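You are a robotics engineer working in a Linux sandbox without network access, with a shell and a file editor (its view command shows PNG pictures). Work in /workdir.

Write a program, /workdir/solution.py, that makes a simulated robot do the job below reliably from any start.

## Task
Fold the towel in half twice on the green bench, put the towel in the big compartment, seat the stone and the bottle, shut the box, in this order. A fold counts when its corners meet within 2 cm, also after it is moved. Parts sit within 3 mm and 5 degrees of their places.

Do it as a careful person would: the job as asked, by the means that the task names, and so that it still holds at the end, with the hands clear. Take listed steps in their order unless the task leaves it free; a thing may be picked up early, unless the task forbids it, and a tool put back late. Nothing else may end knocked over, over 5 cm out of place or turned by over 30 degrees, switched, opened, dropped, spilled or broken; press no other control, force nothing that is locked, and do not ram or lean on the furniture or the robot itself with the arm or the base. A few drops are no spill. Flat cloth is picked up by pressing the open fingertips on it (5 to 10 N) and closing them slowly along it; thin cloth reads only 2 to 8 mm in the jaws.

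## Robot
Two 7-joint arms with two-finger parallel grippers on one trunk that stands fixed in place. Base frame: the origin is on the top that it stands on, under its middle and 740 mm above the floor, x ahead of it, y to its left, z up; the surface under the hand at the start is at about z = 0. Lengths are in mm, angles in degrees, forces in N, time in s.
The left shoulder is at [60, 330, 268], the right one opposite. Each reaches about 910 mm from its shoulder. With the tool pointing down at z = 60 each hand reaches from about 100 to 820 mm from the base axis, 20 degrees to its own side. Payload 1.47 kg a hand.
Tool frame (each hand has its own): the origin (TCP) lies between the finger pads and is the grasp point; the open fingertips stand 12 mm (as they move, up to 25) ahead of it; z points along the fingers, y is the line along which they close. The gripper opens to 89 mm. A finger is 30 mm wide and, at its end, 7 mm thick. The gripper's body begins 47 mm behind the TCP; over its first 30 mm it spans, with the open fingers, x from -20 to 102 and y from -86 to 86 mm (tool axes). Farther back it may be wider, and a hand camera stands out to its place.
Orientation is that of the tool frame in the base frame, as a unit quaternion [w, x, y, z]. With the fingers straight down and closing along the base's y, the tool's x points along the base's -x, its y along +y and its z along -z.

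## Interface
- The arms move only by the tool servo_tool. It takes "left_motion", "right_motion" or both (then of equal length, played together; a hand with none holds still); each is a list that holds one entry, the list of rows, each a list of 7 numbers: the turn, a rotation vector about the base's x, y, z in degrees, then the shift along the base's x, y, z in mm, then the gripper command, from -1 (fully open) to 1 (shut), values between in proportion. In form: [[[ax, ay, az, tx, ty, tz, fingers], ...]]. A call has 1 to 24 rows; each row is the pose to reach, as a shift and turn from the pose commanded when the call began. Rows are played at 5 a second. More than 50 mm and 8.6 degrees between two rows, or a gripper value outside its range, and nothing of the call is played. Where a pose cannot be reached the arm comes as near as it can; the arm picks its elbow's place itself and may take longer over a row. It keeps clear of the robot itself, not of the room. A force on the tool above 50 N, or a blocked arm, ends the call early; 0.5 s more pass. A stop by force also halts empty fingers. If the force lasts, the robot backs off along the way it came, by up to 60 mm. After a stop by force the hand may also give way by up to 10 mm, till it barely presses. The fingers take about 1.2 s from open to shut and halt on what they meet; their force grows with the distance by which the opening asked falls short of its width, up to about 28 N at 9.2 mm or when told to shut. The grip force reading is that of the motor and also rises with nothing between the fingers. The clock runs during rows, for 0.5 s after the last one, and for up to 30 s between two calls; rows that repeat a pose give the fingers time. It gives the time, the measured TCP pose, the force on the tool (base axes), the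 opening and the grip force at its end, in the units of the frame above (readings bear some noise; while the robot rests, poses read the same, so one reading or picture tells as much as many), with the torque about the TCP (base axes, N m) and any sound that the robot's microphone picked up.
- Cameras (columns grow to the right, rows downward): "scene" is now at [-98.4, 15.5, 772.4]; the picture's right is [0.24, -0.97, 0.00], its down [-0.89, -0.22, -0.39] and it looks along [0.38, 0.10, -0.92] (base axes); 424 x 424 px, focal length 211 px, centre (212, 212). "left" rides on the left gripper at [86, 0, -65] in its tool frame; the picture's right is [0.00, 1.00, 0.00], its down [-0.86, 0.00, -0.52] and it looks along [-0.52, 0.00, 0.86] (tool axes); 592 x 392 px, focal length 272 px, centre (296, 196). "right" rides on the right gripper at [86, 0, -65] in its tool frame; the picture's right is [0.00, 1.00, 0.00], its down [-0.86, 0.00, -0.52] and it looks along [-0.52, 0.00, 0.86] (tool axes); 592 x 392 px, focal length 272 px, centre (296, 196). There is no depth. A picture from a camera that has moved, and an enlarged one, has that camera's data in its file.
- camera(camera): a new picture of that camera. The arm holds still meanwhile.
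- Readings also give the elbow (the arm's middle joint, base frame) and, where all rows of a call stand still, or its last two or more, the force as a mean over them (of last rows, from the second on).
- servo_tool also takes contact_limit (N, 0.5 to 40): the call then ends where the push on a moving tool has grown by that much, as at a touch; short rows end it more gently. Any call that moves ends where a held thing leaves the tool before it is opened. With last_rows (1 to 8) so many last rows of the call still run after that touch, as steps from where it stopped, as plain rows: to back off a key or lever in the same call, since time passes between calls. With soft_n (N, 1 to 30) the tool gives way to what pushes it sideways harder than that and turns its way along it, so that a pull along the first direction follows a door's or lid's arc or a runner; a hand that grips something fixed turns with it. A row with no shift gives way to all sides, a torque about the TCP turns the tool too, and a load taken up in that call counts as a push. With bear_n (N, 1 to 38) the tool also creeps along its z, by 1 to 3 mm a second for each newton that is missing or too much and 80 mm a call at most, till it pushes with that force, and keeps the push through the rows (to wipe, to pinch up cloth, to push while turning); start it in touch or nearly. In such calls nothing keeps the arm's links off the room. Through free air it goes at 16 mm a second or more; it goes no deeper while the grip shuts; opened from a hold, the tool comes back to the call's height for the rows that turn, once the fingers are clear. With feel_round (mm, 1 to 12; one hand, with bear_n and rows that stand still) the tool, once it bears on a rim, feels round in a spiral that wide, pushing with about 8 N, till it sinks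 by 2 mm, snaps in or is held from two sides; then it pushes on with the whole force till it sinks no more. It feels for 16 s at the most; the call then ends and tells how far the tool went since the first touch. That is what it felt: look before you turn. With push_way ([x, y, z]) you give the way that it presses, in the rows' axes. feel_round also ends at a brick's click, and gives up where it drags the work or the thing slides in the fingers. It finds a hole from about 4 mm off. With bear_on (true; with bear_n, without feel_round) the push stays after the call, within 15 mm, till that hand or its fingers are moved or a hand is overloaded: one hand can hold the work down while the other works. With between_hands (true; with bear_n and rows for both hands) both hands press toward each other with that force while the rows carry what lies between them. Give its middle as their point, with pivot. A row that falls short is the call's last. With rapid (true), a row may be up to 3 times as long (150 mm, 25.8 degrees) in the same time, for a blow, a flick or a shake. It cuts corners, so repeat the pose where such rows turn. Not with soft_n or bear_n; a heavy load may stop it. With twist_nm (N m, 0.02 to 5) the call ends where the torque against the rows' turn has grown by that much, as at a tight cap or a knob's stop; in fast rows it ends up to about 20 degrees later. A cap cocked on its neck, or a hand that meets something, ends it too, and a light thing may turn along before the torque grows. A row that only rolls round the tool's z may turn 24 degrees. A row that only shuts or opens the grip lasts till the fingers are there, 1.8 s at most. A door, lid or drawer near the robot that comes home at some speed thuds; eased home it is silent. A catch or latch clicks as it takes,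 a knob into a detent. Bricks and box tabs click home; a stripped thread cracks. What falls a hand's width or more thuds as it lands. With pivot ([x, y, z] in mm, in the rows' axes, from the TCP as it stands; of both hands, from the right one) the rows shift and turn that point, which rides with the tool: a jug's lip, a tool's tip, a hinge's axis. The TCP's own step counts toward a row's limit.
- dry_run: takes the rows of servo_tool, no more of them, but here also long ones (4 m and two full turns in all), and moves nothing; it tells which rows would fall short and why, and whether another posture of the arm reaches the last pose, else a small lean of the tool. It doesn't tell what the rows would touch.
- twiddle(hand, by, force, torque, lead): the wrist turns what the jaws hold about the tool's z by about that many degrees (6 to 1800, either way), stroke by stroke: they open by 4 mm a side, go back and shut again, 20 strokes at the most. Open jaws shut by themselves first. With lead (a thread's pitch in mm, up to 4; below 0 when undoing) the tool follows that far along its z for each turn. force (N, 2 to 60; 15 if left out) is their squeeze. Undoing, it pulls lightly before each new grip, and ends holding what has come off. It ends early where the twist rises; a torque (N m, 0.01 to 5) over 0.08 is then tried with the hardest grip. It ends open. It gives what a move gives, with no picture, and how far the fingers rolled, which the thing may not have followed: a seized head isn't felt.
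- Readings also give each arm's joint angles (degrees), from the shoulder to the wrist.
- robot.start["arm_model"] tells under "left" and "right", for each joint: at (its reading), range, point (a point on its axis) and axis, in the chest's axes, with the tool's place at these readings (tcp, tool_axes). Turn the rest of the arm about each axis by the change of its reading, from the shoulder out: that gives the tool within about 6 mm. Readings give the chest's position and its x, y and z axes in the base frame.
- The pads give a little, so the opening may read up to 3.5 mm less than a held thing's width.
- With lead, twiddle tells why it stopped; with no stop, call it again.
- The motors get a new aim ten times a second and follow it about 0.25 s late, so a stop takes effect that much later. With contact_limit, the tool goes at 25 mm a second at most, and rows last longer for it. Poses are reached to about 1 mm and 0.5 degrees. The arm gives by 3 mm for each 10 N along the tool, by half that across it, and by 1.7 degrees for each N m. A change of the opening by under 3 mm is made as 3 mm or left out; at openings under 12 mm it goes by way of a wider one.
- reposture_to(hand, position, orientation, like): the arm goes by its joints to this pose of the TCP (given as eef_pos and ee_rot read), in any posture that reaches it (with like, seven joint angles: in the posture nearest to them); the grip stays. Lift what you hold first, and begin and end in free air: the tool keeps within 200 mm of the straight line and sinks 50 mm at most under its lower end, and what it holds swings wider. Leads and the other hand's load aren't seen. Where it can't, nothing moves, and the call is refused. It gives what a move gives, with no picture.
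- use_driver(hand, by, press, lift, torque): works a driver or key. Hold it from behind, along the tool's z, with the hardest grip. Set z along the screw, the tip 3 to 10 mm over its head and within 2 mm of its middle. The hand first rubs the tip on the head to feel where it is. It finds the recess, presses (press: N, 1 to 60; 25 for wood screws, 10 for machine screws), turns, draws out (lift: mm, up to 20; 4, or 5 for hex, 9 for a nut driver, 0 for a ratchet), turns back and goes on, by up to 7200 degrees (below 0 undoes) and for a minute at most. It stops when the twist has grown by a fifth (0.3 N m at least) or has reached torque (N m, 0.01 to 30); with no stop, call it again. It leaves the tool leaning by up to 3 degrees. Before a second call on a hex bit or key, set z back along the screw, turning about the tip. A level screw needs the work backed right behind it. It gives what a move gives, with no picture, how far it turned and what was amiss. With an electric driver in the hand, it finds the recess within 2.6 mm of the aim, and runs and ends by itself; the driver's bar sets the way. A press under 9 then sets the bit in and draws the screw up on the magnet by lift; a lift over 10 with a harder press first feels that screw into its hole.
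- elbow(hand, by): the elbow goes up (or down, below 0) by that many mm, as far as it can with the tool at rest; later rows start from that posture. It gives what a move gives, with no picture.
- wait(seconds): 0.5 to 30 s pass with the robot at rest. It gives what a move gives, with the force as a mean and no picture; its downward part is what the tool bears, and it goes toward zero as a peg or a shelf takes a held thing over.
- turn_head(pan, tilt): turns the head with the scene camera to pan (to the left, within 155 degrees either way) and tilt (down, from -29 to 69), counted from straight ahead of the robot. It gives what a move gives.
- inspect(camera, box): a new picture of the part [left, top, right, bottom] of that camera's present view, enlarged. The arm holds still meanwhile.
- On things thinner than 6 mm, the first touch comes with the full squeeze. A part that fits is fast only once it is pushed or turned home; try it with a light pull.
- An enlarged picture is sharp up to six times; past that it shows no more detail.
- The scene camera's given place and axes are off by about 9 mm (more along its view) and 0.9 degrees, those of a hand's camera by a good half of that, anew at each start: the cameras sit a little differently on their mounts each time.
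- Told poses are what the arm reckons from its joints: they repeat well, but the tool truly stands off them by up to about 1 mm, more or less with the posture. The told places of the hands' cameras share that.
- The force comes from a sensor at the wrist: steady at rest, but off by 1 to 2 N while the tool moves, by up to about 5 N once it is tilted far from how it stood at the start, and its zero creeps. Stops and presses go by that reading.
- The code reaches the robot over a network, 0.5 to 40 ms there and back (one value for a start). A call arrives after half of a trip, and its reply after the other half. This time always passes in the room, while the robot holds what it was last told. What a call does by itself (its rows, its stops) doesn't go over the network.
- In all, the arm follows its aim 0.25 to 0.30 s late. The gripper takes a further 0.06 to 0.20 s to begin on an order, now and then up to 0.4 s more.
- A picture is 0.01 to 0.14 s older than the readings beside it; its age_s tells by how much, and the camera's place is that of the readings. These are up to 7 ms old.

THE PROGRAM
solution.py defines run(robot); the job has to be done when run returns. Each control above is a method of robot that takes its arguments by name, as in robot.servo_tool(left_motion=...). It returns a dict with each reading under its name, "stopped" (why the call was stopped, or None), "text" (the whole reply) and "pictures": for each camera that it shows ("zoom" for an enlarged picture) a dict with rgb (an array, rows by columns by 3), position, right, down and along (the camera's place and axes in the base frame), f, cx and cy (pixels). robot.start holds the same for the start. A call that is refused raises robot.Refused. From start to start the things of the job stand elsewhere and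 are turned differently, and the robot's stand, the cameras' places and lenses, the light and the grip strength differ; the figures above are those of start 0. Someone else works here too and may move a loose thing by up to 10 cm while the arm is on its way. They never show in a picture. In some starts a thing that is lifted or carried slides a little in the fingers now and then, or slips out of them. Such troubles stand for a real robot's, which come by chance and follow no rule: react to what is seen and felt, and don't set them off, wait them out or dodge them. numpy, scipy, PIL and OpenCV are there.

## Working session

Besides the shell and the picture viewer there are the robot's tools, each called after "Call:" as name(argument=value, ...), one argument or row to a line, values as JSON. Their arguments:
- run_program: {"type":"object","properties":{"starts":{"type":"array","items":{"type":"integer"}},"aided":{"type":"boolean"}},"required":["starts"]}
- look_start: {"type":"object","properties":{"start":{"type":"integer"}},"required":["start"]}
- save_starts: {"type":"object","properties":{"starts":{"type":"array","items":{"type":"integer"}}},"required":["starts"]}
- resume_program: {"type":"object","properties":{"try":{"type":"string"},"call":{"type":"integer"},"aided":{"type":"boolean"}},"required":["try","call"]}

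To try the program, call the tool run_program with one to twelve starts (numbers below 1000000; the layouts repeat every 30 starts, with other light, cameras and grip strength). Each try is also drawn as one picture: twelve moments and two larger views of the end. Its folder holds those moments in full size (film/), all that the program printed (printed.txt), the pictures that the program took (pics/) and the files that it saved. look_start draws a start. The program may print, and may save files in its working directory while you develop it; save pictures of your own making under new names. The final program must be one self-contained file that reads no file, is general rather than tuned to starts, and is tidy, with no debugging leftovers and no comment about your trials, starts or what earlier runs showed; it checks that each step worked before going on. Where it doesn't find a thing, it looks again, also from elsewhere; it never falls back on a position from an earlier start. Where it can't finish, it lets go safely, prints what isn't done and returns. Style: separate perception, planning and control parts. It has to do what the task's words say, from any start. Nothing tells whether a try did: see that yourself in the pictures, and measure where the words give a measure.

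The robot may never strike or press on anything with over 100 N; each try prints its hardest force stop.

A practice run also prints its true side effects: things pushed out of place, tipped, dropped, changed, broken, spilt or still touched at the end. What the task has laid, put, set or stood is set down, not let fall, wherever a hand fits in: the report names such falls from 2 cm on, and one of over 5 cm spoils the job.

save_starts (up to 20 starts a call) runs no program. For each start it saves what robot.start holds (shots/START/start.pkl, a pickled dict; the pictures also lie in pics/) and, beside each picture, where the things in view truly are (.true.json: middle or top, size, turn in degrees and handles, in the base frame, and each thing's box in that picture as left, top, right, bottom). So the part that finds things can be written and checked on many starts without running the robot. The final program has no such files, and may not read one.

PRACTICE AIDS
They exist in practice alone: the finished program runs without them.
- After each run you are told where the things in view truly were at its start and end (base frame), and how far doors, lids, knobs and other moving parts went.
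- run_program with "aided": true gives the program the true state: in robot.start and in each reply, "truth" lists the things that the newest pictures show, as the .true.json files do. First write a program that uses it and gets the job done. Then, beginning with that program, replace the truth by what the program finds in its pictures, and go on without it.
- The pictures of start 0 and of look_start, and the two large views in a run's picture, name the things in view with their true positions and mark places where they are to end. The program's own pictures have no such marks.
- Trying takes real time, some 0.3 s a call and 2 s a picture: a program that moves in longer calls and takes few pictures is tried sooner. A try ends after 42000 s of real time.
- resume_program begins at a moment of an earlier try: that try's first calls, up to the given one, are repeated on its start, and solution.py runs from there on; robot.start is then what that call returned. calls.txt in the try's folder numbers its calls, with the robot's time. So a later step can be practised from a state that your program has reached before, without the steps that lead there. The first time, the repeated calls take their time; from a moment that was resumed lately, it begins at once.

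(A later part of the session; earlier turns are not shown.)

```bash
cd /workdir && cat src/f_route.py src/g_parts.py src/i_parts.py
```

```text
@dataclass
class Room:
    """What the arms have to keep clear of: walls as (point, inward normal), named prisms, refused (hand, joints)."""
    bench: Rect
    walls: list
    prisms: dict
    refused: list = field(default_factory=list)

    def without(self, *names):
        return replace(self, prisms={name: prism for name, prism in self.prisms.items() if name not in names})

    def with_open_box(self):
        """The same room with the four walls of the box in place of its whole body."""
        box = self.prisms["box"]
        length, width = box.size
        sides = [((end * (length - BOX_WALL) / 2, 0), (BOX_WALL, width)) for end in (-1, 1)]
        sides += [((0, end * (width - BOX_WALL) / 2), (length, BOX_WALL)) for end in (-1, 1)]
        walls = {index: Rect(box.outward(middle), box.yaw, size, box.height) for index, (middle, size) in enumerate(sides)}
        return replace(self, prisms={**self.without("box").prisms, **walls})

    def clearance(self, points):
        """How far points on the bench lie from its edge and from all that stands on it."""
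        return np.min([-self.bench.distance(points)] + [prism.distance(points) for prism in [*self.prisms.values(), *FEET]], 0)


def posture_gap(hand, joints, room, other_joints, opening=FULL_OPENING, load=None):
    """Least distance of a travelling arm from everything; `load` has points of a held thing, in tool axes."""
    tool = arm_chain(hand, joints)[2]
    prisms = [*room.prisms.values(), *FEET, disc((0, 0), 2000.0, HULLS["box"][:, 2].max())]
    gaps = [room_gap(hand, joints, room.walls), things_gap(tool, gripper_points(opening), prisms),
            arms_gap({hand: joints, other(hand): other_joints})]
    if load is not None:
        walls = [Rect(point - 500 * normal, heading(normal), (1000, 4000), 2000.0) for point, normal in room.walls]
        gaps.append(things_gap(tool, load, prisms + walls + [disc((-30, 0), 50, 500)]))
        points = tool.point[..., None, :] + load[::2] @ np.swapaxes(tool.axes, -1, -2)
        for arm, posture, last in ((hand, joints, 3), (other(hand), other_joints, 6)):
            distances = norm(points[..., None, :] - arm_spheres(arm, posture)[..., None, SPHERE_JOINTS <= last, :])
            gaps.append((distances - SPHERE_RADII[SPHERE_JOINTS <= last]).min((-1, -2)))
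    return np.min(gaps, axis=0)


def posture_margin(hand, joints, room, opening=FULL_OPENING):
    """How far a posture is from those that the robot cannot or will not take beside the resting other arm."""
    spheres = arm_spheres(hand, joints)[..., WRIST_SPHERES, :]
    margins = [3 * (joint_slack(joints) - 3), reach_slack(joints), room_gap(hand, joints, room.walls) - 13,
               things_gap(arm_chain(hand, joints)[2], gripper_points(opening), FEET[2:4]) - 21,
               arms_gap({hand: joints, other(hand): resting_posture(other(hand))}) - 32, 3 * (joints[..., 5] - 6)]
    for prism in [*room.prisms.values(), disc((0, 0), 2000.0)]:
        gaps = np.maximum(prism.distance(spheres), spheres[..., 2] - prism.height) - SPHERE_RADII[WRIST_SPHERES]
        margins.append(3 * gaps.min(-1))
    margins += [3 * (np.abs(joints - posture).max(-1) - 12) for arm, posture in room.refused if arm == hand]
    return np.nan_to_num(np.min(margins, axis=0), nan=-99.0)


def tucked_posture(hand, swing, radius, height, wrist):
    point = at_height(SHOULDER[hand][:2] + radius * direction(swing), height)
    joints = upright_posture(hand, Pose(point, tool_axes(swing + 180)))
    joints[[0, 6]] = swing, wrist
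    return joints


def leg_is_plain(hand, postures):
    """Whether the tool stays so near its straight line that the arm takes this leg as it is."""
    points = arm_chain(hand, postures)[2].point
    line = points[-1] - points[0]
    along = ((points - points[0]) @ line / max(line @ line, 1.0)).clip(0, 1)[:, None]
    sag = min(points[0, 2], points[-1, 2]) - points[:, 2].min()
    return norm(points - points[0] - along * line).max() < 160.0 and sag < 35.0


def find_route(hand, start, goal, gap_of, room):
    """Postures to pass on the way to `goal` so that `gap_of` stays wide, or None."""
    wanted = min(35.0, gap_of(start) - 3.0, gap_of(goal) - 3.0)
    routes = [[]]
    for parts in ([0.5], [0.0], [1.0], [0.0, 1.0], [0.25, 0.75], [0.0, 0.5, 1.0], [0.0, 0.33, 0.67, 1.0]):
        for radius, height in itertools.product((430, 340, 260, 210), (180, 300, 420)):
            between = [start + (goal - start) * part for part in parts]
            routes.append([tucked_posture(hand, joints[0], radius, height, joints[6]) for joints in between])
    routes = [[start, *route, goal] for route in routes]
    best, best_gap = None, min(8.0, wanted)
    for route in sorted(routes, key=lambda route: (np.abs(np.diff(route, axis=0)).max(1) + 35).sum()):
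        legs = [np.linspace(a, b, int(np.abs(b - a)[:6].max() / 3 + abs(b[6] - a[6]) / 12) + 3)
                for a, b in zip(route, route[1:])]
        gap = gap_of(np.concatenate(legs)).min()
        if gap > best_gap - 1e-6 and all(leg_is_plain(hand, leg) for leg in legs) and all(
                posture_margin(hand, posture, room) > 0 for posture in route[1:-1]):
            best, best_gap = route[1:], gap
            if gap >= wanted:
                break
    return best


def resting_posture(hand):
    side = 1 if hand == "left" else -1
    return tucked_posture(hand, side * 55.0, 320.0, 260.0, 0.0)


# ======================================================================================
# Planning: looking, and moving the rigid things
# ======================================================================================

HOVER = {"stone": 90.0, "bottle": 90.0, "lid": 110.0}
FINGER_ROOM = 26.0


def looking_posture(hand, target, distance, room, joints, avoid=None):
    """The posture nearest to `joints` in which the hand's camera looks at `target`, well away from the point `avoid`."""
    yaws, pitches = np.array(list(itertools.product(range(0, 360, 15), (22, 36, 8, -10)))).T
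    axes = tool_axes(yaws, pitches)
    cameras = target - axes @ (distance * unit([-0.34, 0, 0.94]))
    postures = upright_posture(hand, Pose(cameras - axes @ [86.0, 0, -65.0], axes))
    margins = np.minimum(posture_gap(hand, postures, room, resting_posture(other(hand))) - 15, posture_margin(hand, postures, room) - 4)
    costs = (np.abs(postures - joints) @ [1, 1, 0, 1, 0.5, 0.5, 0.4]) + 6 * np.abs(pitches - 22)
    if avoid is not None:
        costs = costs + 15 * (0.45 * distance - norm(cameras - avoid)).clip(0)
    return postures[np.argmin(np.where(margins > 0, costs, np.inf))] if margins.max() > 0 else None


def grips_of(thing, seating):
    """The ways to hold a thing: poses of the tool in the thing's axes, the widths held and a cost for each."""
    if seating and (thing.floor > 0 or not thing.upright):
        ways = []
    elif not thing.upright:
        ways = [(yaw, pitch, 45 if yaw % 180 else 28) for yaw in range(0, 360, 90) for pitch in range(-60, 61, 15)]
    elif thing.name != "stone":
        pitches = (0, 14, -14, 28, -28, 42, -42)[:5 if seating else 7]
        ways = itertools.product(range(0, 360, 15), pitches, [30 if thing.name == "lid" else 28])
    elif seating:
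        ways = itertools.product((0, 180), (0, 8, -8, 16, -16), [25])
    else:
        ways = [(yaw, pitch, 75 if yaw % 180 else 25) for yaw in range(0, 360, 90) for pitch in range(-42, 43, 7)]
    yaws, pitches, widths = np.array(list(ways), float).reshape(-1, 3).T
    lowest = 17.0 if thing.name == "lid" else 14.0 if seating else 6.0
    tips = (lowest + 14.0 * np.abs(np.sin(np.radians(pitches))))[:, None] * UP
    axes = tool_axes(yaws, pitches)
    grips = Pose(tips - axes[..., 2] * tip_length(widths)[:, None], axes)
    if not thing.upright:
        body = np.outer(widths == 28, [1, 0, 0]) * (8 * axes[:, :1, 2] - 7)
        grips = lying(np.zeros(2), 0).inverse().then(grips.shifted(body))
    return grips, widths, np.abs(pitches) + 0.4 * (widths - 25)


def access(hand, tools, room, opening, hover):
    """How well the hand gets down to each of these poses; positive where it can."""
    opening = np.minimum(opening, FULL_OPENING)
    points = gripper_points(opening)
    margins = [np.minimum(3 * things_gap(tools, points, [*room.prisms.values(), *FEET]), 40.0),
               40 * (things_gap(tools, points, [disc((0, 0), 2000.0)]) - 1.5), -400 * (tools.axes[..., 2, 2] + 0.4)]
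    return np.min(margins + [posture_margin(hand, upright_posture(hand, tools.shifted(lift * UP)), room, opening)
                             for lift in (0.0, hover)], axis=0)


def seat_poses(name, box):
    """The poses in which a thing sits in its place; round and even things have several."""
    yaws = np.arange(0, 360, 15 if name == "bottle" else 180)
    return box.pose.then(Pose(np.tile(SEATS[name], (len(yaws), 1)), turn(2, yaws)))


@dataclass
class Carry:
    hand: str
    grip: Pose
    width: float
    goal: Pose
    worth: float


def best_goal(name, hand, grip, width, goals, goal_costs, room):
    """The carry to the best of `goals` for a thing that is held in a given way, or None."""
    setting = access(hand, goals.then(grip), room.without(name).with_open_box(), width + 8, HOVER[name])
    worth = np.where(setting > 0, 2 * np.minimum(setting, 15) - goal_costs, -np.inf)
    return Carry(hand, grip, width, goals[worth.argmax()], worth.max()) if setting.max() > 0 else None


def plan_carry(thing, goals, goal_costs, room, seating=False):
    """The best hand and grip to take a thing to one of `goals`, or None."""
    grips, widths, costs = grips_of(thing, seating)
    beneath = [name for name, prism in room.prisms.items() if name != "box" and prism.distance(thing.centre) < 0]
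    best = None
    for hand in HANDS if len(widths) else ():
        taking = access(hand, thing.pose.then(grips), room.without(thing.name, *beneath).with_open_box(),
                        widths + FINGER_ROOM, HOVER[thing.name])
        merits = taking - costs
        for index in sorted(np.flatnonzero(taking > 0), key=lambda index: -merits[index])[:4500 // len(goals.point)]:
            if best and best.worth >= merits[index] + 25 - np.min(goal_costs):
                break
            carry = best_goal(thing.name, hand, grips[index], widths[index], goals, goal_costs - merits[index], room)
            if carry and (best is None or carry.worth > best.worth):
                best = carry
    return best


def plan_seating(thing, box, room):
    return plan_carry(thing, seat_poses(thing.name, box), 0.0, room, seating=True)


def free_poses(thing, room, cost_of):
    """Batches of (poses, costs) of a thing on free parts of the bench, the cheapest first.

    `cost_of` judges the points that the thing would cover. A bottle on its side may also stay so, at the last.
    """
    big = thing.name == "lid"
    yaws, spots = thing.yaw + np.arange(0, 360, 15 if big else 45), room.bench.lattice(20 if big else 35)
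    spots, yaws = np.tile(spots, (len(yaws), 1)), np.repeat(yaws, len(spots))
    outline = Thing(thing.name, standing((0, 0), 0)).prism.lattice(50)
    points = spots[:, None] + outline @ np.swapaxes(turn(2, yaws)[:, :2, :2], 1, 2)
    clearance = room.without(thing.name).clearance(points).min(1)
    free = np.flatnonzero(clearance > (12 if big else 35))
    costs = np.full(len(spots), np.inf)
    costs[free] = cost_of(points[free]) - 0.3 * clearance[free].clip(max=40 if big else 80)
    order = np.argsort(costs)[:min(len(free), 1200 if thing.upright else 300)]
    for rest in [standing] + [lying] * (not thing.upright):
        for batch in np.array_split(order, len(order) // 150 + 1) if len(order) else ():
            yield rest(spots[batch], yaws[batch]), costs[batch]


def handy_poses(thing, box, room):
    """Free poses that both hands reach well, above all the one that is nearer to the box."""
    near, far = sorted((point[:2] for point in SHOULDER.values()), key=lambda point: norm(point - box.centre))

    def cost_of(points):
        spots = points.mean(1)
        excess = [np.abs(norm(spots - near) - 430) - 110, np.abs(norm(spots - far) - 460) - 140, 200 - spots[:, 0]]
        return 0.2 * np.clip(excess, 0, None).sum(0)

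    return free_poses(thing, room, cost_of)


def plan_relay(thing, box, room):
    """A carry to a spot on the bench, if possible one from which a hand can take the thing to its seat."""
    fallback = None
    for goals, costs in handy_poses(thing, box, room):
        carry = plan_carry(thing, goals, costs, room)
        if carry and plan_seating(Thing(thing.name, carry.goal), box, room):
            return carry
        fallback = fallback or carry
    return fallback


class Packer:
    """Handles the stone, the bottle and the lid."""

    def __init__(self, place):
        self.place, self.arms, self.eyes = place, place.arms, place.eyes
        self.hand = self.name = self.hold = self.width = self.first_fit = None

    @property
    def held(self):
        return Thing(self.name, self.arms.pose(self.hand).then(self.hold))

    @property
    def holding(self):
        return self.name is not None and -4.0 < self.arms.width(self.hand) - self.width < 3.0

    def _check_grip(self):
        if not self.holding:
            raise Trouble(f"the {self.name} is not in the fingers")

    def _approach(self, name, plan):
        """Takes a hand over a thing till a look from there bears out where it is. Returns the carry."""
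        place = self.place
        for _ in range(4):
            before = place.things[name]
            carry = plan(before)
            if carry is None:
                raise Trouble(f"no hand gets at the {name}")
            place.rest(other(carry.hand))
            place.rise(carry.hand)
            self.arms.grip({carry.hand: min(carry.width + FINGER_ROOM, FULL_OPENING)})
            place.travel(carry.hand, before.pose.then(carry.grip).shifted(HOVER[name] * UP))
            if before.floor > 0:
                return carry
            if not place.recognise(self.eyes.look(carry.hand), before):
                place.measure(name)
            elif norm(place.things[name].centre - before.centre) < 8 and (
                    abs(wrap(place.things[name].yaw - before.yaw)) < 8 or name == "bottle" and before.upright):
                if name == "bottle" and before.upright:
                    place.things[name].pose.axes = before.pose.axes
                return carry
        raise Trouble(f"the {name} is not seen clearly from above")

    def _take(self, name, plan):
        """Takes a thing as `plan(thing)` says and brings it over its goal, which is returned."""
        arms, carry = self.arms, self._approach(name, plan)
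        hand, thing = carry.hand, self.place.things[name]
        arms.settle(hand, thing.pose.then(carry.grip).shifted(42.0 * UP))
        arms.shift(hand, -42.0 * UP, step=6.0, contact_limit=6.0)
        if arms.pose(hand).point[2] - thing.pose.then(carry.grip).point[2] > 8.0:
            raise Trouble(f"the fingers met something beside the {name}")
        self.hand, self.name, self.width = hand, name, carry.width
        self.hold = carry.grip.inverse()
        arms.grip({hand: 0.0})
        self.hold.point[[0, 2]] = arms.pose(hand).inward(thing.pose.point)[[0, 2]]
        self._check_grip()
        self.first_fit = fit_held(self.eyes.look(hand), arms.pose(hand), self.held)
        arms.shift(hand, HOVER[name] * UP, step=20.0)
        self._check_grip()
        self.place.travel(hand, carry.goal.then(carry.grip).shifted(HOVER[name] * UP), self.held)
        return carry.goal

    def _look_at_hold(self):
        """Takes into account how the thing has slid in the fingers. Returns the picture."""
        self._check_grip()
        view, tool = self.eyes.look(self.hand), self.arms.pose(self.hand)
        slide = fit_held(view, tool, self.held, self.first_fit) - self.first_fit
        across_view = np.cross(slide[:3], unit(tool.inward(view.pose.point) - self.hold.point))
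        if norm(across_view) > 0.7 or norm(slide[:3]) > 3.0 or norm(slide[3:]) > (0.6 if self.name == "lid" else 2.5):
            note("SLID", slide)
            self.hold = slid(self.hold, slide)
        return view

    def _height_over(self, goal):
        self._check_grip()
        return self.held.pose.point[2] - goal.point[2]

    def _poise(self, goal, height):
        self.arms.settle(self.hand, goal.then(self.hold.inverse()).shifted(height * UP))

    def _lower(self, goal, beyond=6.0):
        """Brings the thing straight down towards `goal` till it touches."""
        self.arms.shift(self.hand, -(self._height_over(goal) + beyond) * UP, step=3.0, contact_limit=4.0)

    def _aim_at_pocket(self, goal):
        """Looks at the box from where the hand is. Returns the goal, moved as the box is seen to lie, or None."""
        known, view = self.place.things["box"], self._look_at_hold()
        box = known if self.name == "lid" else fit_pocket(view, known, self.held)
        if box is None:
            return None
        note("box again", box.centre - known.centre, box.yaw - known.yaw)
        self.place.things["box"] = box
        return box.pose.then(known.pose.inverse().then(goal))

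    def _press_home(self, goal):
        """Feels for the seat if the thing bears on its rim, and presses it all the way down."""
        arms, hand = self.arms, self.hand
        rim = (HULLS["box"][:, 2].max() if self.name == "lid" else INSERT_TOP) - goal.point[2]
        for pushes_left in (2, 1, 0):
            height = self._height_over(goal)
            note("high", height, arms.force(hand), self.held.pose.point - goal.point)
            if height < (1.0 if pushes_left else 2.5):
                return
            if height > rim + 2.5 or not pushes_left:
                raise Trouble(f"the {self.name} does not go into its place")
            way = {"feel_round": 4.0} if height > rim - 3.0 and pushes_left == 2 else {"soft_n": 1.5}
            arms.play({hand: [arms.aim[hand]] * 8}, bear_n=10.0, push_way=[0.0, 0.0, -1.0], **way)

    def _let_go(self):
        arms, hand, thing = self.arms, self.hand, self.held
        rest = standing if thing.upright or thing.name != "bottle" else lying
        self.place.things[self.name] = Thing(self.name, rest(thing.centre, thing.yaw, max(thing.floor, 0.0) * self.holding))
        self.name = None
        arms.grip({hand: min(arms.width(hand) + 9.0, FULL_OPENING)})
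        arms.shift(hand, np.clip(190.0 - arms.aim[hand].point[2], 1.0, HOVER[thing.name]) * UP, step=30.0)

    def _set_down(self, goal):
        self._look_at_hold()
        self._poise(goal, 36.0)
        self._lower(goal, 15.0)
        self._let_go()

    def free_hand(self):
        """After a mishap: sets down on a free spot what is still held, or else notes where it was lost."""
        place, arms, hand = self.place, self.arms, self.hand
        for _ in range(3):
            if not self.holding:
                break
            try:
                arms.shift(hand, max(HOVER[self.name] + 10 - self.held.floor, 1.0) * UP, step=20.0)
                grip = self.hold.inverse()
                carries = (best_goal(self.name, hand, grip, self.width, goals, costs, place.room)
                           for goals, costs in handy_poses(self.held, place.things["box"], place.room))
                goal = next((carry.goal for carry in carries if carry), place.things[self.name].pose)
                place.travel(hand, goal.then(grip).shifted(HOVER[self.name] * UP), self.held)
                self._set_down(goal)
            except Trouble:
                continue
        if self.holding:
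            self._lower(standing(self.held.centre, 0.0))
        if self.name:
            self._let_go()

    def _sits(self, name):
        """Whether a look from above shows the thing in its seat."""
        box = self.place.things["box"]
        seat = Thing(name, seat_poses(name, box)[0])
        view = self.place.look_at(at_height(box.centre, 40.0))
        if name == "lid":
            lid, support = fit_thing([view], "shut box", (*box.centre, box.yaw))
            return support > 0.8 and looks_right(view, Thing(name, lid.pose.at(seat.floor)))
        if self.place.recognise(view, box):
            seat = Thing(name, seat_poses(name, self.place.things["box"])[0])
        top = HULLS[name][HULLS[name][:, 2] == HULLS[name][:, 2].max()]
        shares = [share_of(view, "stone" if name == "stone" else "towel", seat.pose.outward(top * [part, part, 1])) for part in (0.3, 0.6)]
        return min(shares) > 0.7

    def put_aside(self, name, plan):
        """Moves a thing to the spot that `plan(thing)` finds for it."""
        try:
            self._set_down(self._take(name, plan))
        finally:
            self.free_hand()

    def seat(self, name):
        """One try at taking a thing from where it lies into its place in the box."""
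        place = self.place

        def to_seat(thing):
            return plan_seating(thing, place.things["box"], place.room)

        for _ in range(3):
            if to_seat(place.measure(name)):
                break
            self.put_aside(name, lambda thing: plan_relay(thing, place.things["box"], place.room))
        place.measure("box")
        try:
            goal = self._aim_at_pocket(self._take(name, to_seat))
            if goal is None:
                raise Trouble("the box is not where it was")
            self._poise(goal, 36.0)
            goal = self._aim_at_pocket(goal) or goal
            self._poise(goal, 20.0)
            self._lower(goal)
            self._press_home(goal)
            self._let_go()
        finally:
            self.free_hand()
        if not self._sits(name):
            raise Trouble(f"the {name} is not seen in its place")
```

```bash
cd /workdir && ls shots/0 shots/0/pics; python3 - <<'E'
import json,glob
for f in glob.glob('shots/0/pics/*scene*.true.json')+glob.glob('shots/0/*scene*.true.json'):
    print(json.dumps(json.load(open(f)))[:3000])
E
cat dev/views.py; ls runs | tail -15
```

```text
shots/0:
pics
start.pkl

shots/0/pics:
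000_left.json
000_left.png
000_left.true.json
000_right.json
000_right.png
000_right.true.json
000_scene.json
000_scene.png
000_scene.true.json
{"time_s": 0.0, "things": [{"name": "towel", "centre": [200.0, 112.0, 16.0], "corners": [[304.0, 122.0, 20.0], [236.0, 231.0, 1.0], [125.0, 137.0, 23.0], [187.0, 23.0, 1.0]], "top_z": 56.0, "own_corners": [[180.0, 106.0, 1.0], [164.0, 37.0, 12.0], [151.0, 84.0, 24.0], [236.0, 231.0, 1.0]], "lies_open": 0.26, "box": [182, 192, 229, 238]}, {"name": "green bench", "top": [274.0, 112.0, 0.0], "size": [1190.0, 690.0], "yaw": -90.0}, {"name": "big compartment", "top": [255.0, -162.0, 6.0], "size": [188.0, 188.0], "yaw": -37.0}, {"name": "cleaning kit box", "centre": [273.0, -138.0, 31.0], "size": [202.0, 264.0, 62.0], "yaw": -37.0, "tilt": 0, "foot_top_z": [0.0, 62.0], "box": [233, 173, 323, 258]}, {"name": "oilstone", "centre": [38.0, 120.0, 13.0], "size": [75.0, 25.0, 25.0], "yaw": 157.0, "tilt": 0, "foot_top_z": [0.0, 25.0], "box": [185, 246, 204, 268]}, {"name": "dropper bottle", "centre": [71.0, 542.0, 23.0], "size": [28.0, 28.0, 45.0], "yaw": 163.0, "tilt": 0, "foot_top_z": [0.0, 45.0], "box": [86, 216, 95, 225]}, {"name": "kit box lid", "centre": [284.0, 424.0, 20.0], "size": [202.0, 264.0, 39.0], "yaw": -29.0, "tilt": 0, "foot_top_z": [0.0, 39.0], "box": [135, 151, 181, 217]}]}
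from truth import *
import pickle,glob,sys,os
np.set_printoptions(precision=2,suppress=True,linewidth=200)
def load(f):
    d=pickle.load(open(f,'rb')); v=View(d['pic'],d['mount']); v.d=d
    v.truth={t['name']:t for t in d['truth'] or []}
    v.tool={h:Pose(np.array(p),np.array(a)) for h,(p,a,w) in d['tool'].items()}; v.width={h:w for h,(p,a,w) in d['tool'].items()}
    v.cam=d['cam']; v.file=f
    return v
def run_views(r):
    return [load(f) for f in sorted(glob.glob(f'/workdir/runs/{r}/v*.pkl'))]
def true_thing(v,n):
    t=v.truth.get(NAMES[n])
    return t and Thing(n,standing(t['centre'],t['yaw'],t['centre'][2]-t['size'][2]/2))
def save(ims,cols=3,out='/workdir/dev/m.png'):
    h=max(i.shape[0] for i in ims); w=max(i.shape[1] for i in ims)
    ims=[np.pad(i,((0,h-i.shape[0]),(0,w-i.shape[1]),(0,0))) for i in ims]
    while len(ims)%cols: ims.append(np.zeros_like(ims[0]))
    cv2.imwrite(out,np.vstack([np.hstack(ims[i:i+cols]) for i in range(0,len(ims),cols)])[...,::-1])
078_start19
079_start19
080_start0
080_start1
080_start2
080_start4
081_start19
082_start19
083_start19
084_start19
085_start19
086_start19
087_start19
088_start19
089_start19
```

View /workdir/start0/pics/000_scene.png

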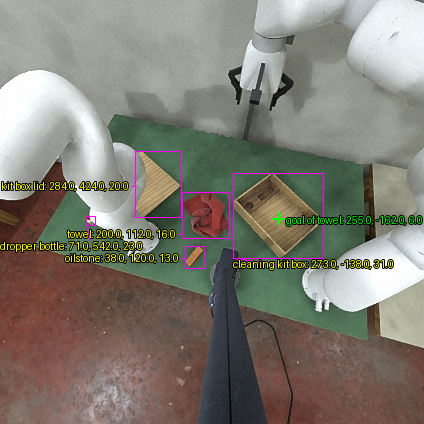

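```bash
cd /workdir && for r in 069 070 071 072 073 074 075 076 077 078 079; do echo "== $r"; cut -c1-170 runs/${r}_start19/printed.txt | tail -9; done; cat dev/e4.py | head -60
```

```text
== 069
{'state': '068_start19/s035.pkl', 'inset': 78, 'W': 54, 'inner': 40, 'h': 2, 'F': 8, 'anchor': 0.7, 'land': 40, 'end': -1, 'wipes': [[-92, 78, 0]], 'sh': 5, 'sF': 4}
Jaw(hand='left', side=1, lean=0.0) 63.4691157751584 1.0
TOWEL start open 0.51 top 18.0 [[-295, 0, 4], [-299, 0, 7], [0, 2, 4], [0, -2, 2]] dist [5, 5, 295, 296, 299, 299]
TOWEL bit 7.2 open 0.47 top 28.0 [[-295, 12, 8], [-299, 10, 13], [-2, 3, 5], [-2, -1, 3]] dist [5, 6, 293, 294, 297, 297]
TOWEL landed open 0.26 top 44.0 [[-70, 20, 18], [-58, 22, 44], [0, 2, 5], [0, -3, 2]] dist [5, 29, 72, 73, 75, 76]
TOWEL end open 0.27 top 46.0 [[-61, 24, 46], [-3, 2, 14], [-8, 1, 3], [-7, -3, 1]] dist [5, 12, 15, 70, 72, 76]
TOWEL wiped open 0.26 top 28.0 [[-17, 9, 22], [-4, 0, 14], [-10, -2, 3], [-8, -5, 1]] dist [4, 13, 15, 18, 23, 27]
calls 29
== 070
{'state': '068_start19/s035.pkl', 'inset': 78, 'W': 54, 'inner': 40, 'h': 2, 'F': 8, 'anchor': 0.7, 'land': 40, 'end': 1, 'wipes': [[-92, 78, 0]], 'sh': 5, 'sF': 4}
Jaw(hand='left', side=-1, lean=0.0) 74.69455893135697 -1.0
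TOWEL start open 0.51 top 18.0 [[-2, 0, 4], [2, 0, 7], [-297, -2, 4], [-297, 2, 2]] dist [5, 5, 295, 296, 299, 299]
TOWEL bit 5.8 open 0.48 top 25.0 [[-10, -2, 5], [-5, -2, 7], [-308, -24, 13], [-302, -8, 1]] dist [5, 20, 292, 296, 299, 303]
TOWEL landed open 0.24 top 38.0 [[5, -2, 5], [10, -1, 8], [-70, -20, 35], [-62, -4, 9]] dist [5, 32, 67, 72, 83, 86]
TOWEL end open 0.24 top 26.0 [[2, -2, 5], [6, -3, 8], [-68, -3, 14], [-65, 0, 8]] dist [5, 7, 67, 71, 71, 74]
TOWEL wiped open 0.28 top 18.0 [[-1, -2, 2], [3, -2, 5], [33, -6, 5], [21, -5, 16]] dist [5, 16, 21, 26, 31, 34]
calls 29
== 071
{'state': '068_start19/s035.pkl', 'inset': 78, 'W': 54, 'inner': 40, 'h': 2, 'F': 8, 'anchor': 0.7, 'land': 40, 'end': -1, 'wipes': [[-92, 78, 0]], 'sh': 5, 'sF': 4, 'twi
Jaw(hand='left', side=1, lean=0.0) 63.45120895957062 1.0
TOWEL start open 0.51 top 18.0 [[-295, 0, 4], [-299, 0, 7], [0, 2, 4], [0, -2, 2]] dist [5, 5, 295, 296, 299, 299]
TOWEL bit 6.5 open 0.46 top 24.0 [[-298, 10, 14], [-297, 12, 16], [-8, 4, 4], [-6, -1, 2]] dist [3, 6, 289, 290, 291, 292]
TOWEL landed open 0.25 top 41.0 [[-73, 20, 13], [-64, 23, 41], [-1, -4, 7], [2, -8, 3]] dist [6, 30, 77, 77, 81, 82]
TOWEL end open 0.26 top 38.0 [[-78, 20, 12], [-71, 11, 38], [-1, -3, 6], [0, -8, 3]] dist [6, 29, 78, 81, 81, 84]
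TOWEL wiped open 0.26 top 27.0 [[-7, -2, 18], [6, -3, 9], [-5, -8, 3], [-3, -10, 1]] dist [4, 13, 14, 15, 16, 19]
calls 29
== 072
calls 29 [[-123.6, 19.3], [-155.5, 2.0]]
Jaw(hand='right', side=1, lean=0.0) -28
TOWEL pre open 0.25 top 34.0 [[-5, 4, 1], [-8, 5, 3], [-10, 12, 34], [23, -20, 12]] dist [4, 32, 34, 38, 41, 51]
lace.travel(hand, jaw.pose(B(W, 90.)[0], W))
                                                   ~~~~~~~~~~~~^^^^^^^^^^^^^^^^^^^^^^^^^^^^^^^^^
  File "solution.py", line 1686, in travel
    raise Trouble(f"the {hand} arm cannot take that pose")
<run_path>.Trouble: the right arm cannot take that pose

== 073
length 156.3020446305927 -0.7567135299828758
TOWEL wiped open 0.27 top 26.0 [[-14, 2, 19], [-3, 4, 12], [-10, -2, 6], [-8, -5, 3]] dist [4, 11, 13, 13, 14, 18]
calls 29 [[-161.4, -3.5], [-6.0, 151.3]]
Jaw(hand='right', side=-1, lean=0.0) 15
TOWEL pre open 0.27 top 26.0 [[5, 2, 19], [-1, -7, 12], [-1, 3, 6], [-4, 2, 3]] dist [4, 11, 13, 13, 14, 18]
TOWEL bit 4.7 open 0.24 top 35.0 [[35, 4, 35], [36, -5, 12], [37, 2, 9], [36, 4, 5]] dist [5, 8, 12, 25, 26, 30]
TOWEL hang open 0.1 top 307.0 [[59, 1, 307], [56, -7, 284], [57, -1, 281], [56, 1, 276]] dist [5, 7, 12, 25, 26, 31]
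TOWEL laid open 0.24 top 44.0 [[-55, 1, 44], [-58, -8, 21], [-57, -2, 18], [-58, 0, 13]] dist [5, 7, 11, 25, 26, 31]
TOWEL stowed open 0.26 top 32.0 [[-97, 0, 32], [-103, -13, 20], [-105, -9, 17], [-104, 1, 7]] dist [5, 15, 18, 19, 19, 26]
== 074
TOWEL bit 9.7 open 0.47 top 27.0 [[-6, -1, 5], [-2, -1, 7], [-301, -30, 7], [-300, -25, 2]] dist [4, 7, 295, 296, 299, 300]
length 165.90699690174534 5.002801599853012
TOWEL end open 0.27 top 29.0 [[11, 0, 4], [14, 1, 6], [17, -4, 11], [-81, -71, 5]] dist [4, 8, 10, 116, 118, 119]
s.items()}, **options)
                      ^^^^^^^^^^^^^^^^^^^^^^^^^^^^^^^^^^^^^^^^^^^^
  File "solution.py", line 1572, in play
    raise Trouble(stopped or "out of reach")
<run_path>.Trouble: stopped in row 3 (right hand): the held thing left the tool; the commanded pose is now the measured one

== 075
TOWEL bit 9.4 open 0.48 top 31.0 [[-4, -1, 5], [0, -1, 7], [-299, -32, 10], [-298, -27, 8]] dist [4, 6, 295, 297, 299, 301]
length 163.54006209310614 4.889301040490743
TOWEL end open 0.27 top 28.0 [[51, -9, 3], [55, -10, 5], [61, -16, 18], [-30, -63, 17]] dist [4, 15, 19, 98, 101, 102]
TOWEL wiped open 0.27 top 26.0 [[47, -10, 3], [51, -11, 5], [57, -17, 18], [-20, -67, 19]] dist [5, 15, 19, 90, 92, 92]
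calls 30 [[-106.4, 54.5], [-159.8, -0.7]]
== 076
TOWEL bit 7.9 open 0.48 top 20.0 [[-4, -1, 5], [0, -1, 7], [-303, -20, 3], [-302, -19, 2]] dist [1, 5, 298, 299, 303, 304]
length 163.90631952488744 5.235993525189571
TOWEL end open 0.27 top 30.0 [[-3, -1, 4], [0, 0, 6], [4, -5, 18], [-93, -63, 19]] dist [4, 13, 16, 110, 113, 113]
TOWEL wiped open 0.27 top 24.0 [[-11, 1, 4], [-7, 0, 6], [-3, -4, 18], [-103, -62, 7]] dist [4, 13, 17, 111, 114, 116]
calls 29 [[-162.0, -3.7], [-151.1, 6.5]]
== 077
TOWEL bit 10.4 open 0.48 top 26.0 [[-4, 0, 5], [0, 0, 7], [-300, -19, 16], [-287, -17, 15]] dist [4, 13, 284, 287, 297, 300]
numpy/_core/fromnumeric.py:3860: RuntimeWarning: Mean of empty slice.
  return _methods._mean(a, axis=axis, dtype=dtype,
numpy/_core/_methods.py:144: RuntimeWarning: invalid value encountered in s
  ret = ret.dtype.type(ret / rcount)
length nan 5.019878150165405
TOWEL end open 0.34 top 30.0 [[-4, -1, 4], [0, -1, 6], [-9, -12, 18], [-192, 42, 1]] dist [4, 18, 19, 192, 193, 197]
calls 22 [[-219.6, 1.8], [-150.6, 22.0]]
== 078
TOWEL bit 9.7 open 0.48 top 25.0 [[-4, -1, 5], [0, -1, 7], [-300, -19, 14], [-284, -17, 15]] dist [4, 16, 281, 285, 297, 301]
numpy/_core/fromnumeric.py:3860: RuntimeWarning: Mean of empty slice.
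  return _methods._mean(a, axis=axis, dtype=dtype,
numpy/_core/_methods.py:144: RuntimeWarning: invalid value encountered in s
  ret = ret.dtype.type(ret / rcount)
length nan 4.761994381848092
TOWEL end open 0.35 top 33.0 [[-11, 1, 5], [-8, 1, 7], [-14, -15, 17], [-232, 3, 1]] dist [4, 20, 20, 219, 222, 225]
calls 22 [[-238.1, -3.6], [-150.8, 5.4]]
== 079
TOWEL bit 3.6 open 0.48 top 21.0 [[-271, 10, 6], [-283, 24, 15], [1, 3, 5], [0, -2, 3]] dist [5, 20, 272, 272, 285, 285]
length 186.5475654182775 4.950327710227049
TOWEL end open 0.27 top 47.0 [[-69, 43, 31], [-65, 46, 45], [-23, -2, 4], [-22, -4, 2]] dist [4, 15, 69, 72, 75, 79]
calls 23 [[-177.8, -14.0], [-2.1, 152.7]]
def run(robot):
  try:
    V = pop_variant(); pass
    place, (stroke, station) = restore(robot, V.get('state', '039_start19/s121.pkl')); arms = place.arms
    T = place.towel = Towel([place.eyes.look(V.get('cam', 'right'))], place.bench)
    K = KK(); near, far = ([2, 3], [0, 1])[::V.get('end', 1)]
    a, b = K[near, :2].mean(0), K[far, :2].mean(0); ref = np.r_[a, heading(b - a)]; L = norm(b - a)
    side = np.sign((T.prism.centre - a) @ left_of(b - a)); y = side * V.get('inset', 50.); out = placed(ref, L)
    W, inner = V.get('W', 48.), V.get('inner', 38.)
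    def pose(jaw, along, z, tilt=0., w=3., tw_=0., y=y): return jaw.pose(np.r_[placed(ref, along, y, -side * tw_), z, tilt], max(w, 3.))
    TW = lambda s: np.interp(s, np.linspace(0, 1, len(V.get('twist', [0, 0]))), V.get('twist', [0, 0]))
    def bp(jaw, w, z): return pose(jaw, inner - W / 2 + V.get('anchor', 1.) * (W - w) / 2, z, min(np.degrees(np.arctan2(V.get('h', 2.), w + 7)), 8), w)
    room = place.room.without('towel'); et = V.get('tilt', 0.)
    def score(j):
        q = upright_posture(j.hand, bp(j, W, 0.))
        if np.isnan(q).any(): return -999
        return arm_margin(j.hand, follow(j.hand, q, [pose(j, s * L, 90 * np.sin(np.pi * s) + 10, et * s, 3., TW(s)) for s in np.linspace(0.1, .95, 12)]), room, 30.).min()
    jaw = max([Jaw(h, s) for h in HANDS for s in (1, -1)], key=score); hand = jaw.hand
    place.rest(other(hand)); arms.grip({hand: W}); place.travel(hand, bp(jaw, W, 90.))
    arms.move({hand: bp(jaw, W, 40.)}, settle=1); arms.move({hand: bp(jaw, W, 6.)}, step=6., contact_limit=6.)
    ws = np.r_[[W] * 4, np.linspace(W, 0, 11)[1:], 0]
    arms.play({hand: [bp(jaw, w, 6.) for w in ws]}, {hand: ws}, bear_n=V.get('F', 6.))
    snap(place, hand, None, 'bit'); tw(f'bit {arms.width(hand)}', out)
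    a0 = inner - W / 2 + V.get('anchor', 1.) * W / 2; a1 = L - V.get('land', 30.); H = V.get('H', 105.)
    def arc(s): return pose(jaw, a0 + (a1 - a0) * (1 - np.cos(np.pi * s)) / 2, 8 + H * np.sin(np.pi * s) ** V.get('pow', 1.4), et * s, 3., TW(s))
    arms.move({hand: arc(0)}); arms.play({hand: [arc(s) for s in np.linspace(0, .5, 15)[1:]]})
    arms.play({hand: [arc(s) for s in np.linspace(.5, .8, 7)[1:]]})
    d = Rect(out[:2], out[2], (0, 0)).inward(KK()[far]).mean(0); ref = placed(ref, *d); out = placed(out, *d)
    arms.play({hand: [arc(s) for s in np.linspace(.8, 1, 12)[1:]]}); snap(place, hand, None, 'landed')
    for it in range(V.get('fix', 0) + 1):
        O = Rect(out[:2], out[2], (0, 0)).inward((Tn := Towel([place.eyes.look(hand)], place.bench)).outline[Tn.free]); O = O[np.abs(side * O[:, 1] - 76) < 62]
        back, front = np.median(O[O[:, 0] < -100, 0]), np.median(O[O[:, 0] > -30, 0]); print('length', front - back, front)
        if it < V.get('fix', 0) and abs(front - back - V['len']) > 1.5:
            a2 = a1 + 2 * (front - back - V['len']); arms.move({hand: pose(jaw, min(a1, a2) - 15, 35.)}, step=15.); a1 = a2; arms.move({hand: pose(jaw, a1, 8.)}, step=12., settle=1)
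        else: break
    ws = np.linspace(0, V.get('rel', 50.), 6)[1:]
    arms.play({hand: [pose(jaw, a1 + V.get('fwd', 0.) * w, 8 + abs(np.sin(np.radians(et))) * w / 2, et, w, TW(1)) for w in ws]}, {hand: ws})
    if V.get('push'): arms.move({hand: pose(jaw, a1 + V['push'], V.get('pz', 9.), 0., ws[-1])}, step=12.)
    arms.move({hand: pose(jaw, a1 + V.get('push', 0.), 110., 0., ws[-1])}, step=15.); snap(place, hand, None, 'end'); tw('end', out)
    for a, yy, t in V.get('wipes', []):
        smooth(place, jaw, placed(out, a, side * yy, side * t), V); snap(place, hand, None, 'wiped'); tw('wiped', out)
    place.find_towel(placed(out, -70., side * 70.)[:2]); keep(place, stroke, station); print('calls', _S['calls'], np.percentile(Rect(out[:2], out[2], (0, 0)).inward(place.towel.outline), (8, 92), axis=0).T.round(1).tolist())
    if 'stow' in V: stow(place, V['stow'])
  except Exception: print(traceback.format_exc()[-300:])
```

```bash
cd /workdir && for r in 081 082 083 084 085 086 087 088 089; do echo "== $r"; cut -c1-130 runs/${r}_start19/printed.txt | grep -E "^(bit|rel|\[|pre)" | tail -6; done; python3 dev/cat.py 088 089
```

```text
== 081
== 082
== 083
== 084
== 085
bit 11.5 top 30 [[117,67,4],[118,65,6],[-120,68,8],[-133,69,2]] 14 251
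bit 12.2 top 30 [[117,73,4],[118,71,6],[-119,70,8],[-130,72,3]] 12 248
bit 13.0 top 30 [[120,67,4],[121,64,6],[-120,68,8],[-130,70,3]] 12 251
[0, 3] top 17 [[145,70,5],[146,67,6],[-146,68,6],[-155,69,2]] 9 301
[3, 7, 1] top 17 [[145,70,4],[147,67,5],[-146,68,6],[-155,69,2]] 9 301
rel top 17 [[145,70,4],[149,67,5],[-147,67,6],[-155,69,2]] 9 304
== 086
bit 3.2 top 35 [[-117,-70,5],[-118,-71,7],[118,-71,5],[137,-71,2]] 19 255
bit 3.6 top 37 [[-115,-70,5],[-117,-70,7],[119,-70,4],[145,-64,2]] 26 262
bit 4.0 top 33 [[-117,-72,5],[-118,-70,6],[112,-81,1],[146,-68,3]] 37 264
[0, 3] top 172 [[-102,-56,25],[-104,-53,24],[-56,-69,23],[-88,-58,1]] 28 51
[3, 7, 1] top 39 [[2,-63,7],[0,-62,10],[23,-79,4],[-30,-54,1]] 26 58
rel top 29 [[2,-63,7],[0,-62,10],[23,-79,5],[-30,-54,1]] 26 58
== 087
pre top 18 [[147,70,4],[150,70,7],[-148,68,4],[-149,72,2]] 5 299
bit 4.3 top 32 [[128,67,6],[122,69,5],[-123,64,7],[-129,70,3]] 9 257
[0, 3] top 166 [[-37,58,6],[-36,59,19],[-82,67,17],[-63,63,2]] 24 47
[3, 7, 1] top 34 [[-8,59,1],[35,79,1],[-1,66,6],[-16,59,4]] 11 55
rel top 33 [[-4,59,1],[39,79,1],[2,68,4],[-13,59,3]] 11 55
== 088
pre top 18 [[-147,-70,4],[-150,-70,7],[148,-68,4],[149,-72,2]] 5 299
bit 3.6 top 33 [[-127,-68,6],[-121,-71,5],[122,-66,7],[129,-71,3]] 10 257
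[0, 3] top 166 [[-87,-62,4],[-97,-62,18],[-52,-67,17],[-54,-64,3]] 17 46
[3, 7, 1] top 37 [[-20,-65,5],[-4,-69,8],[14,-82,1],[-19,-65,1]] 17 38
rel top 34 [[-21,-66,5],[-5,-69,8],[13,-82,2],[-19,-65,1]] 16 38
== 089
bit 12.2 top 28 [[111,74,4],[112,74,6],[-115,70,8],[-128,72,2]] 14 240
bit 4.7 top 38 [[117,61,4],[117,61,6],[-109,64,4],[-123,64,1]] 14 240
bit 3.2 top 33 [[111,69,4],[111,68,6],[-105,72,5],[-118,72,1]] 14 230
[0, 3] top 163 [[-43,53,29],[-37,46,26],[-75,56,13],[-80,54,1]] 13 51
[3, 7, 1] top 35 [[20,57,1],[49,45,1],[-4,57,3],[-20,51,1]] 24 70
rel top 27 [[20,56,1],[50,44,1],[-4,56,3],[-20,49,1]] 23 70
```

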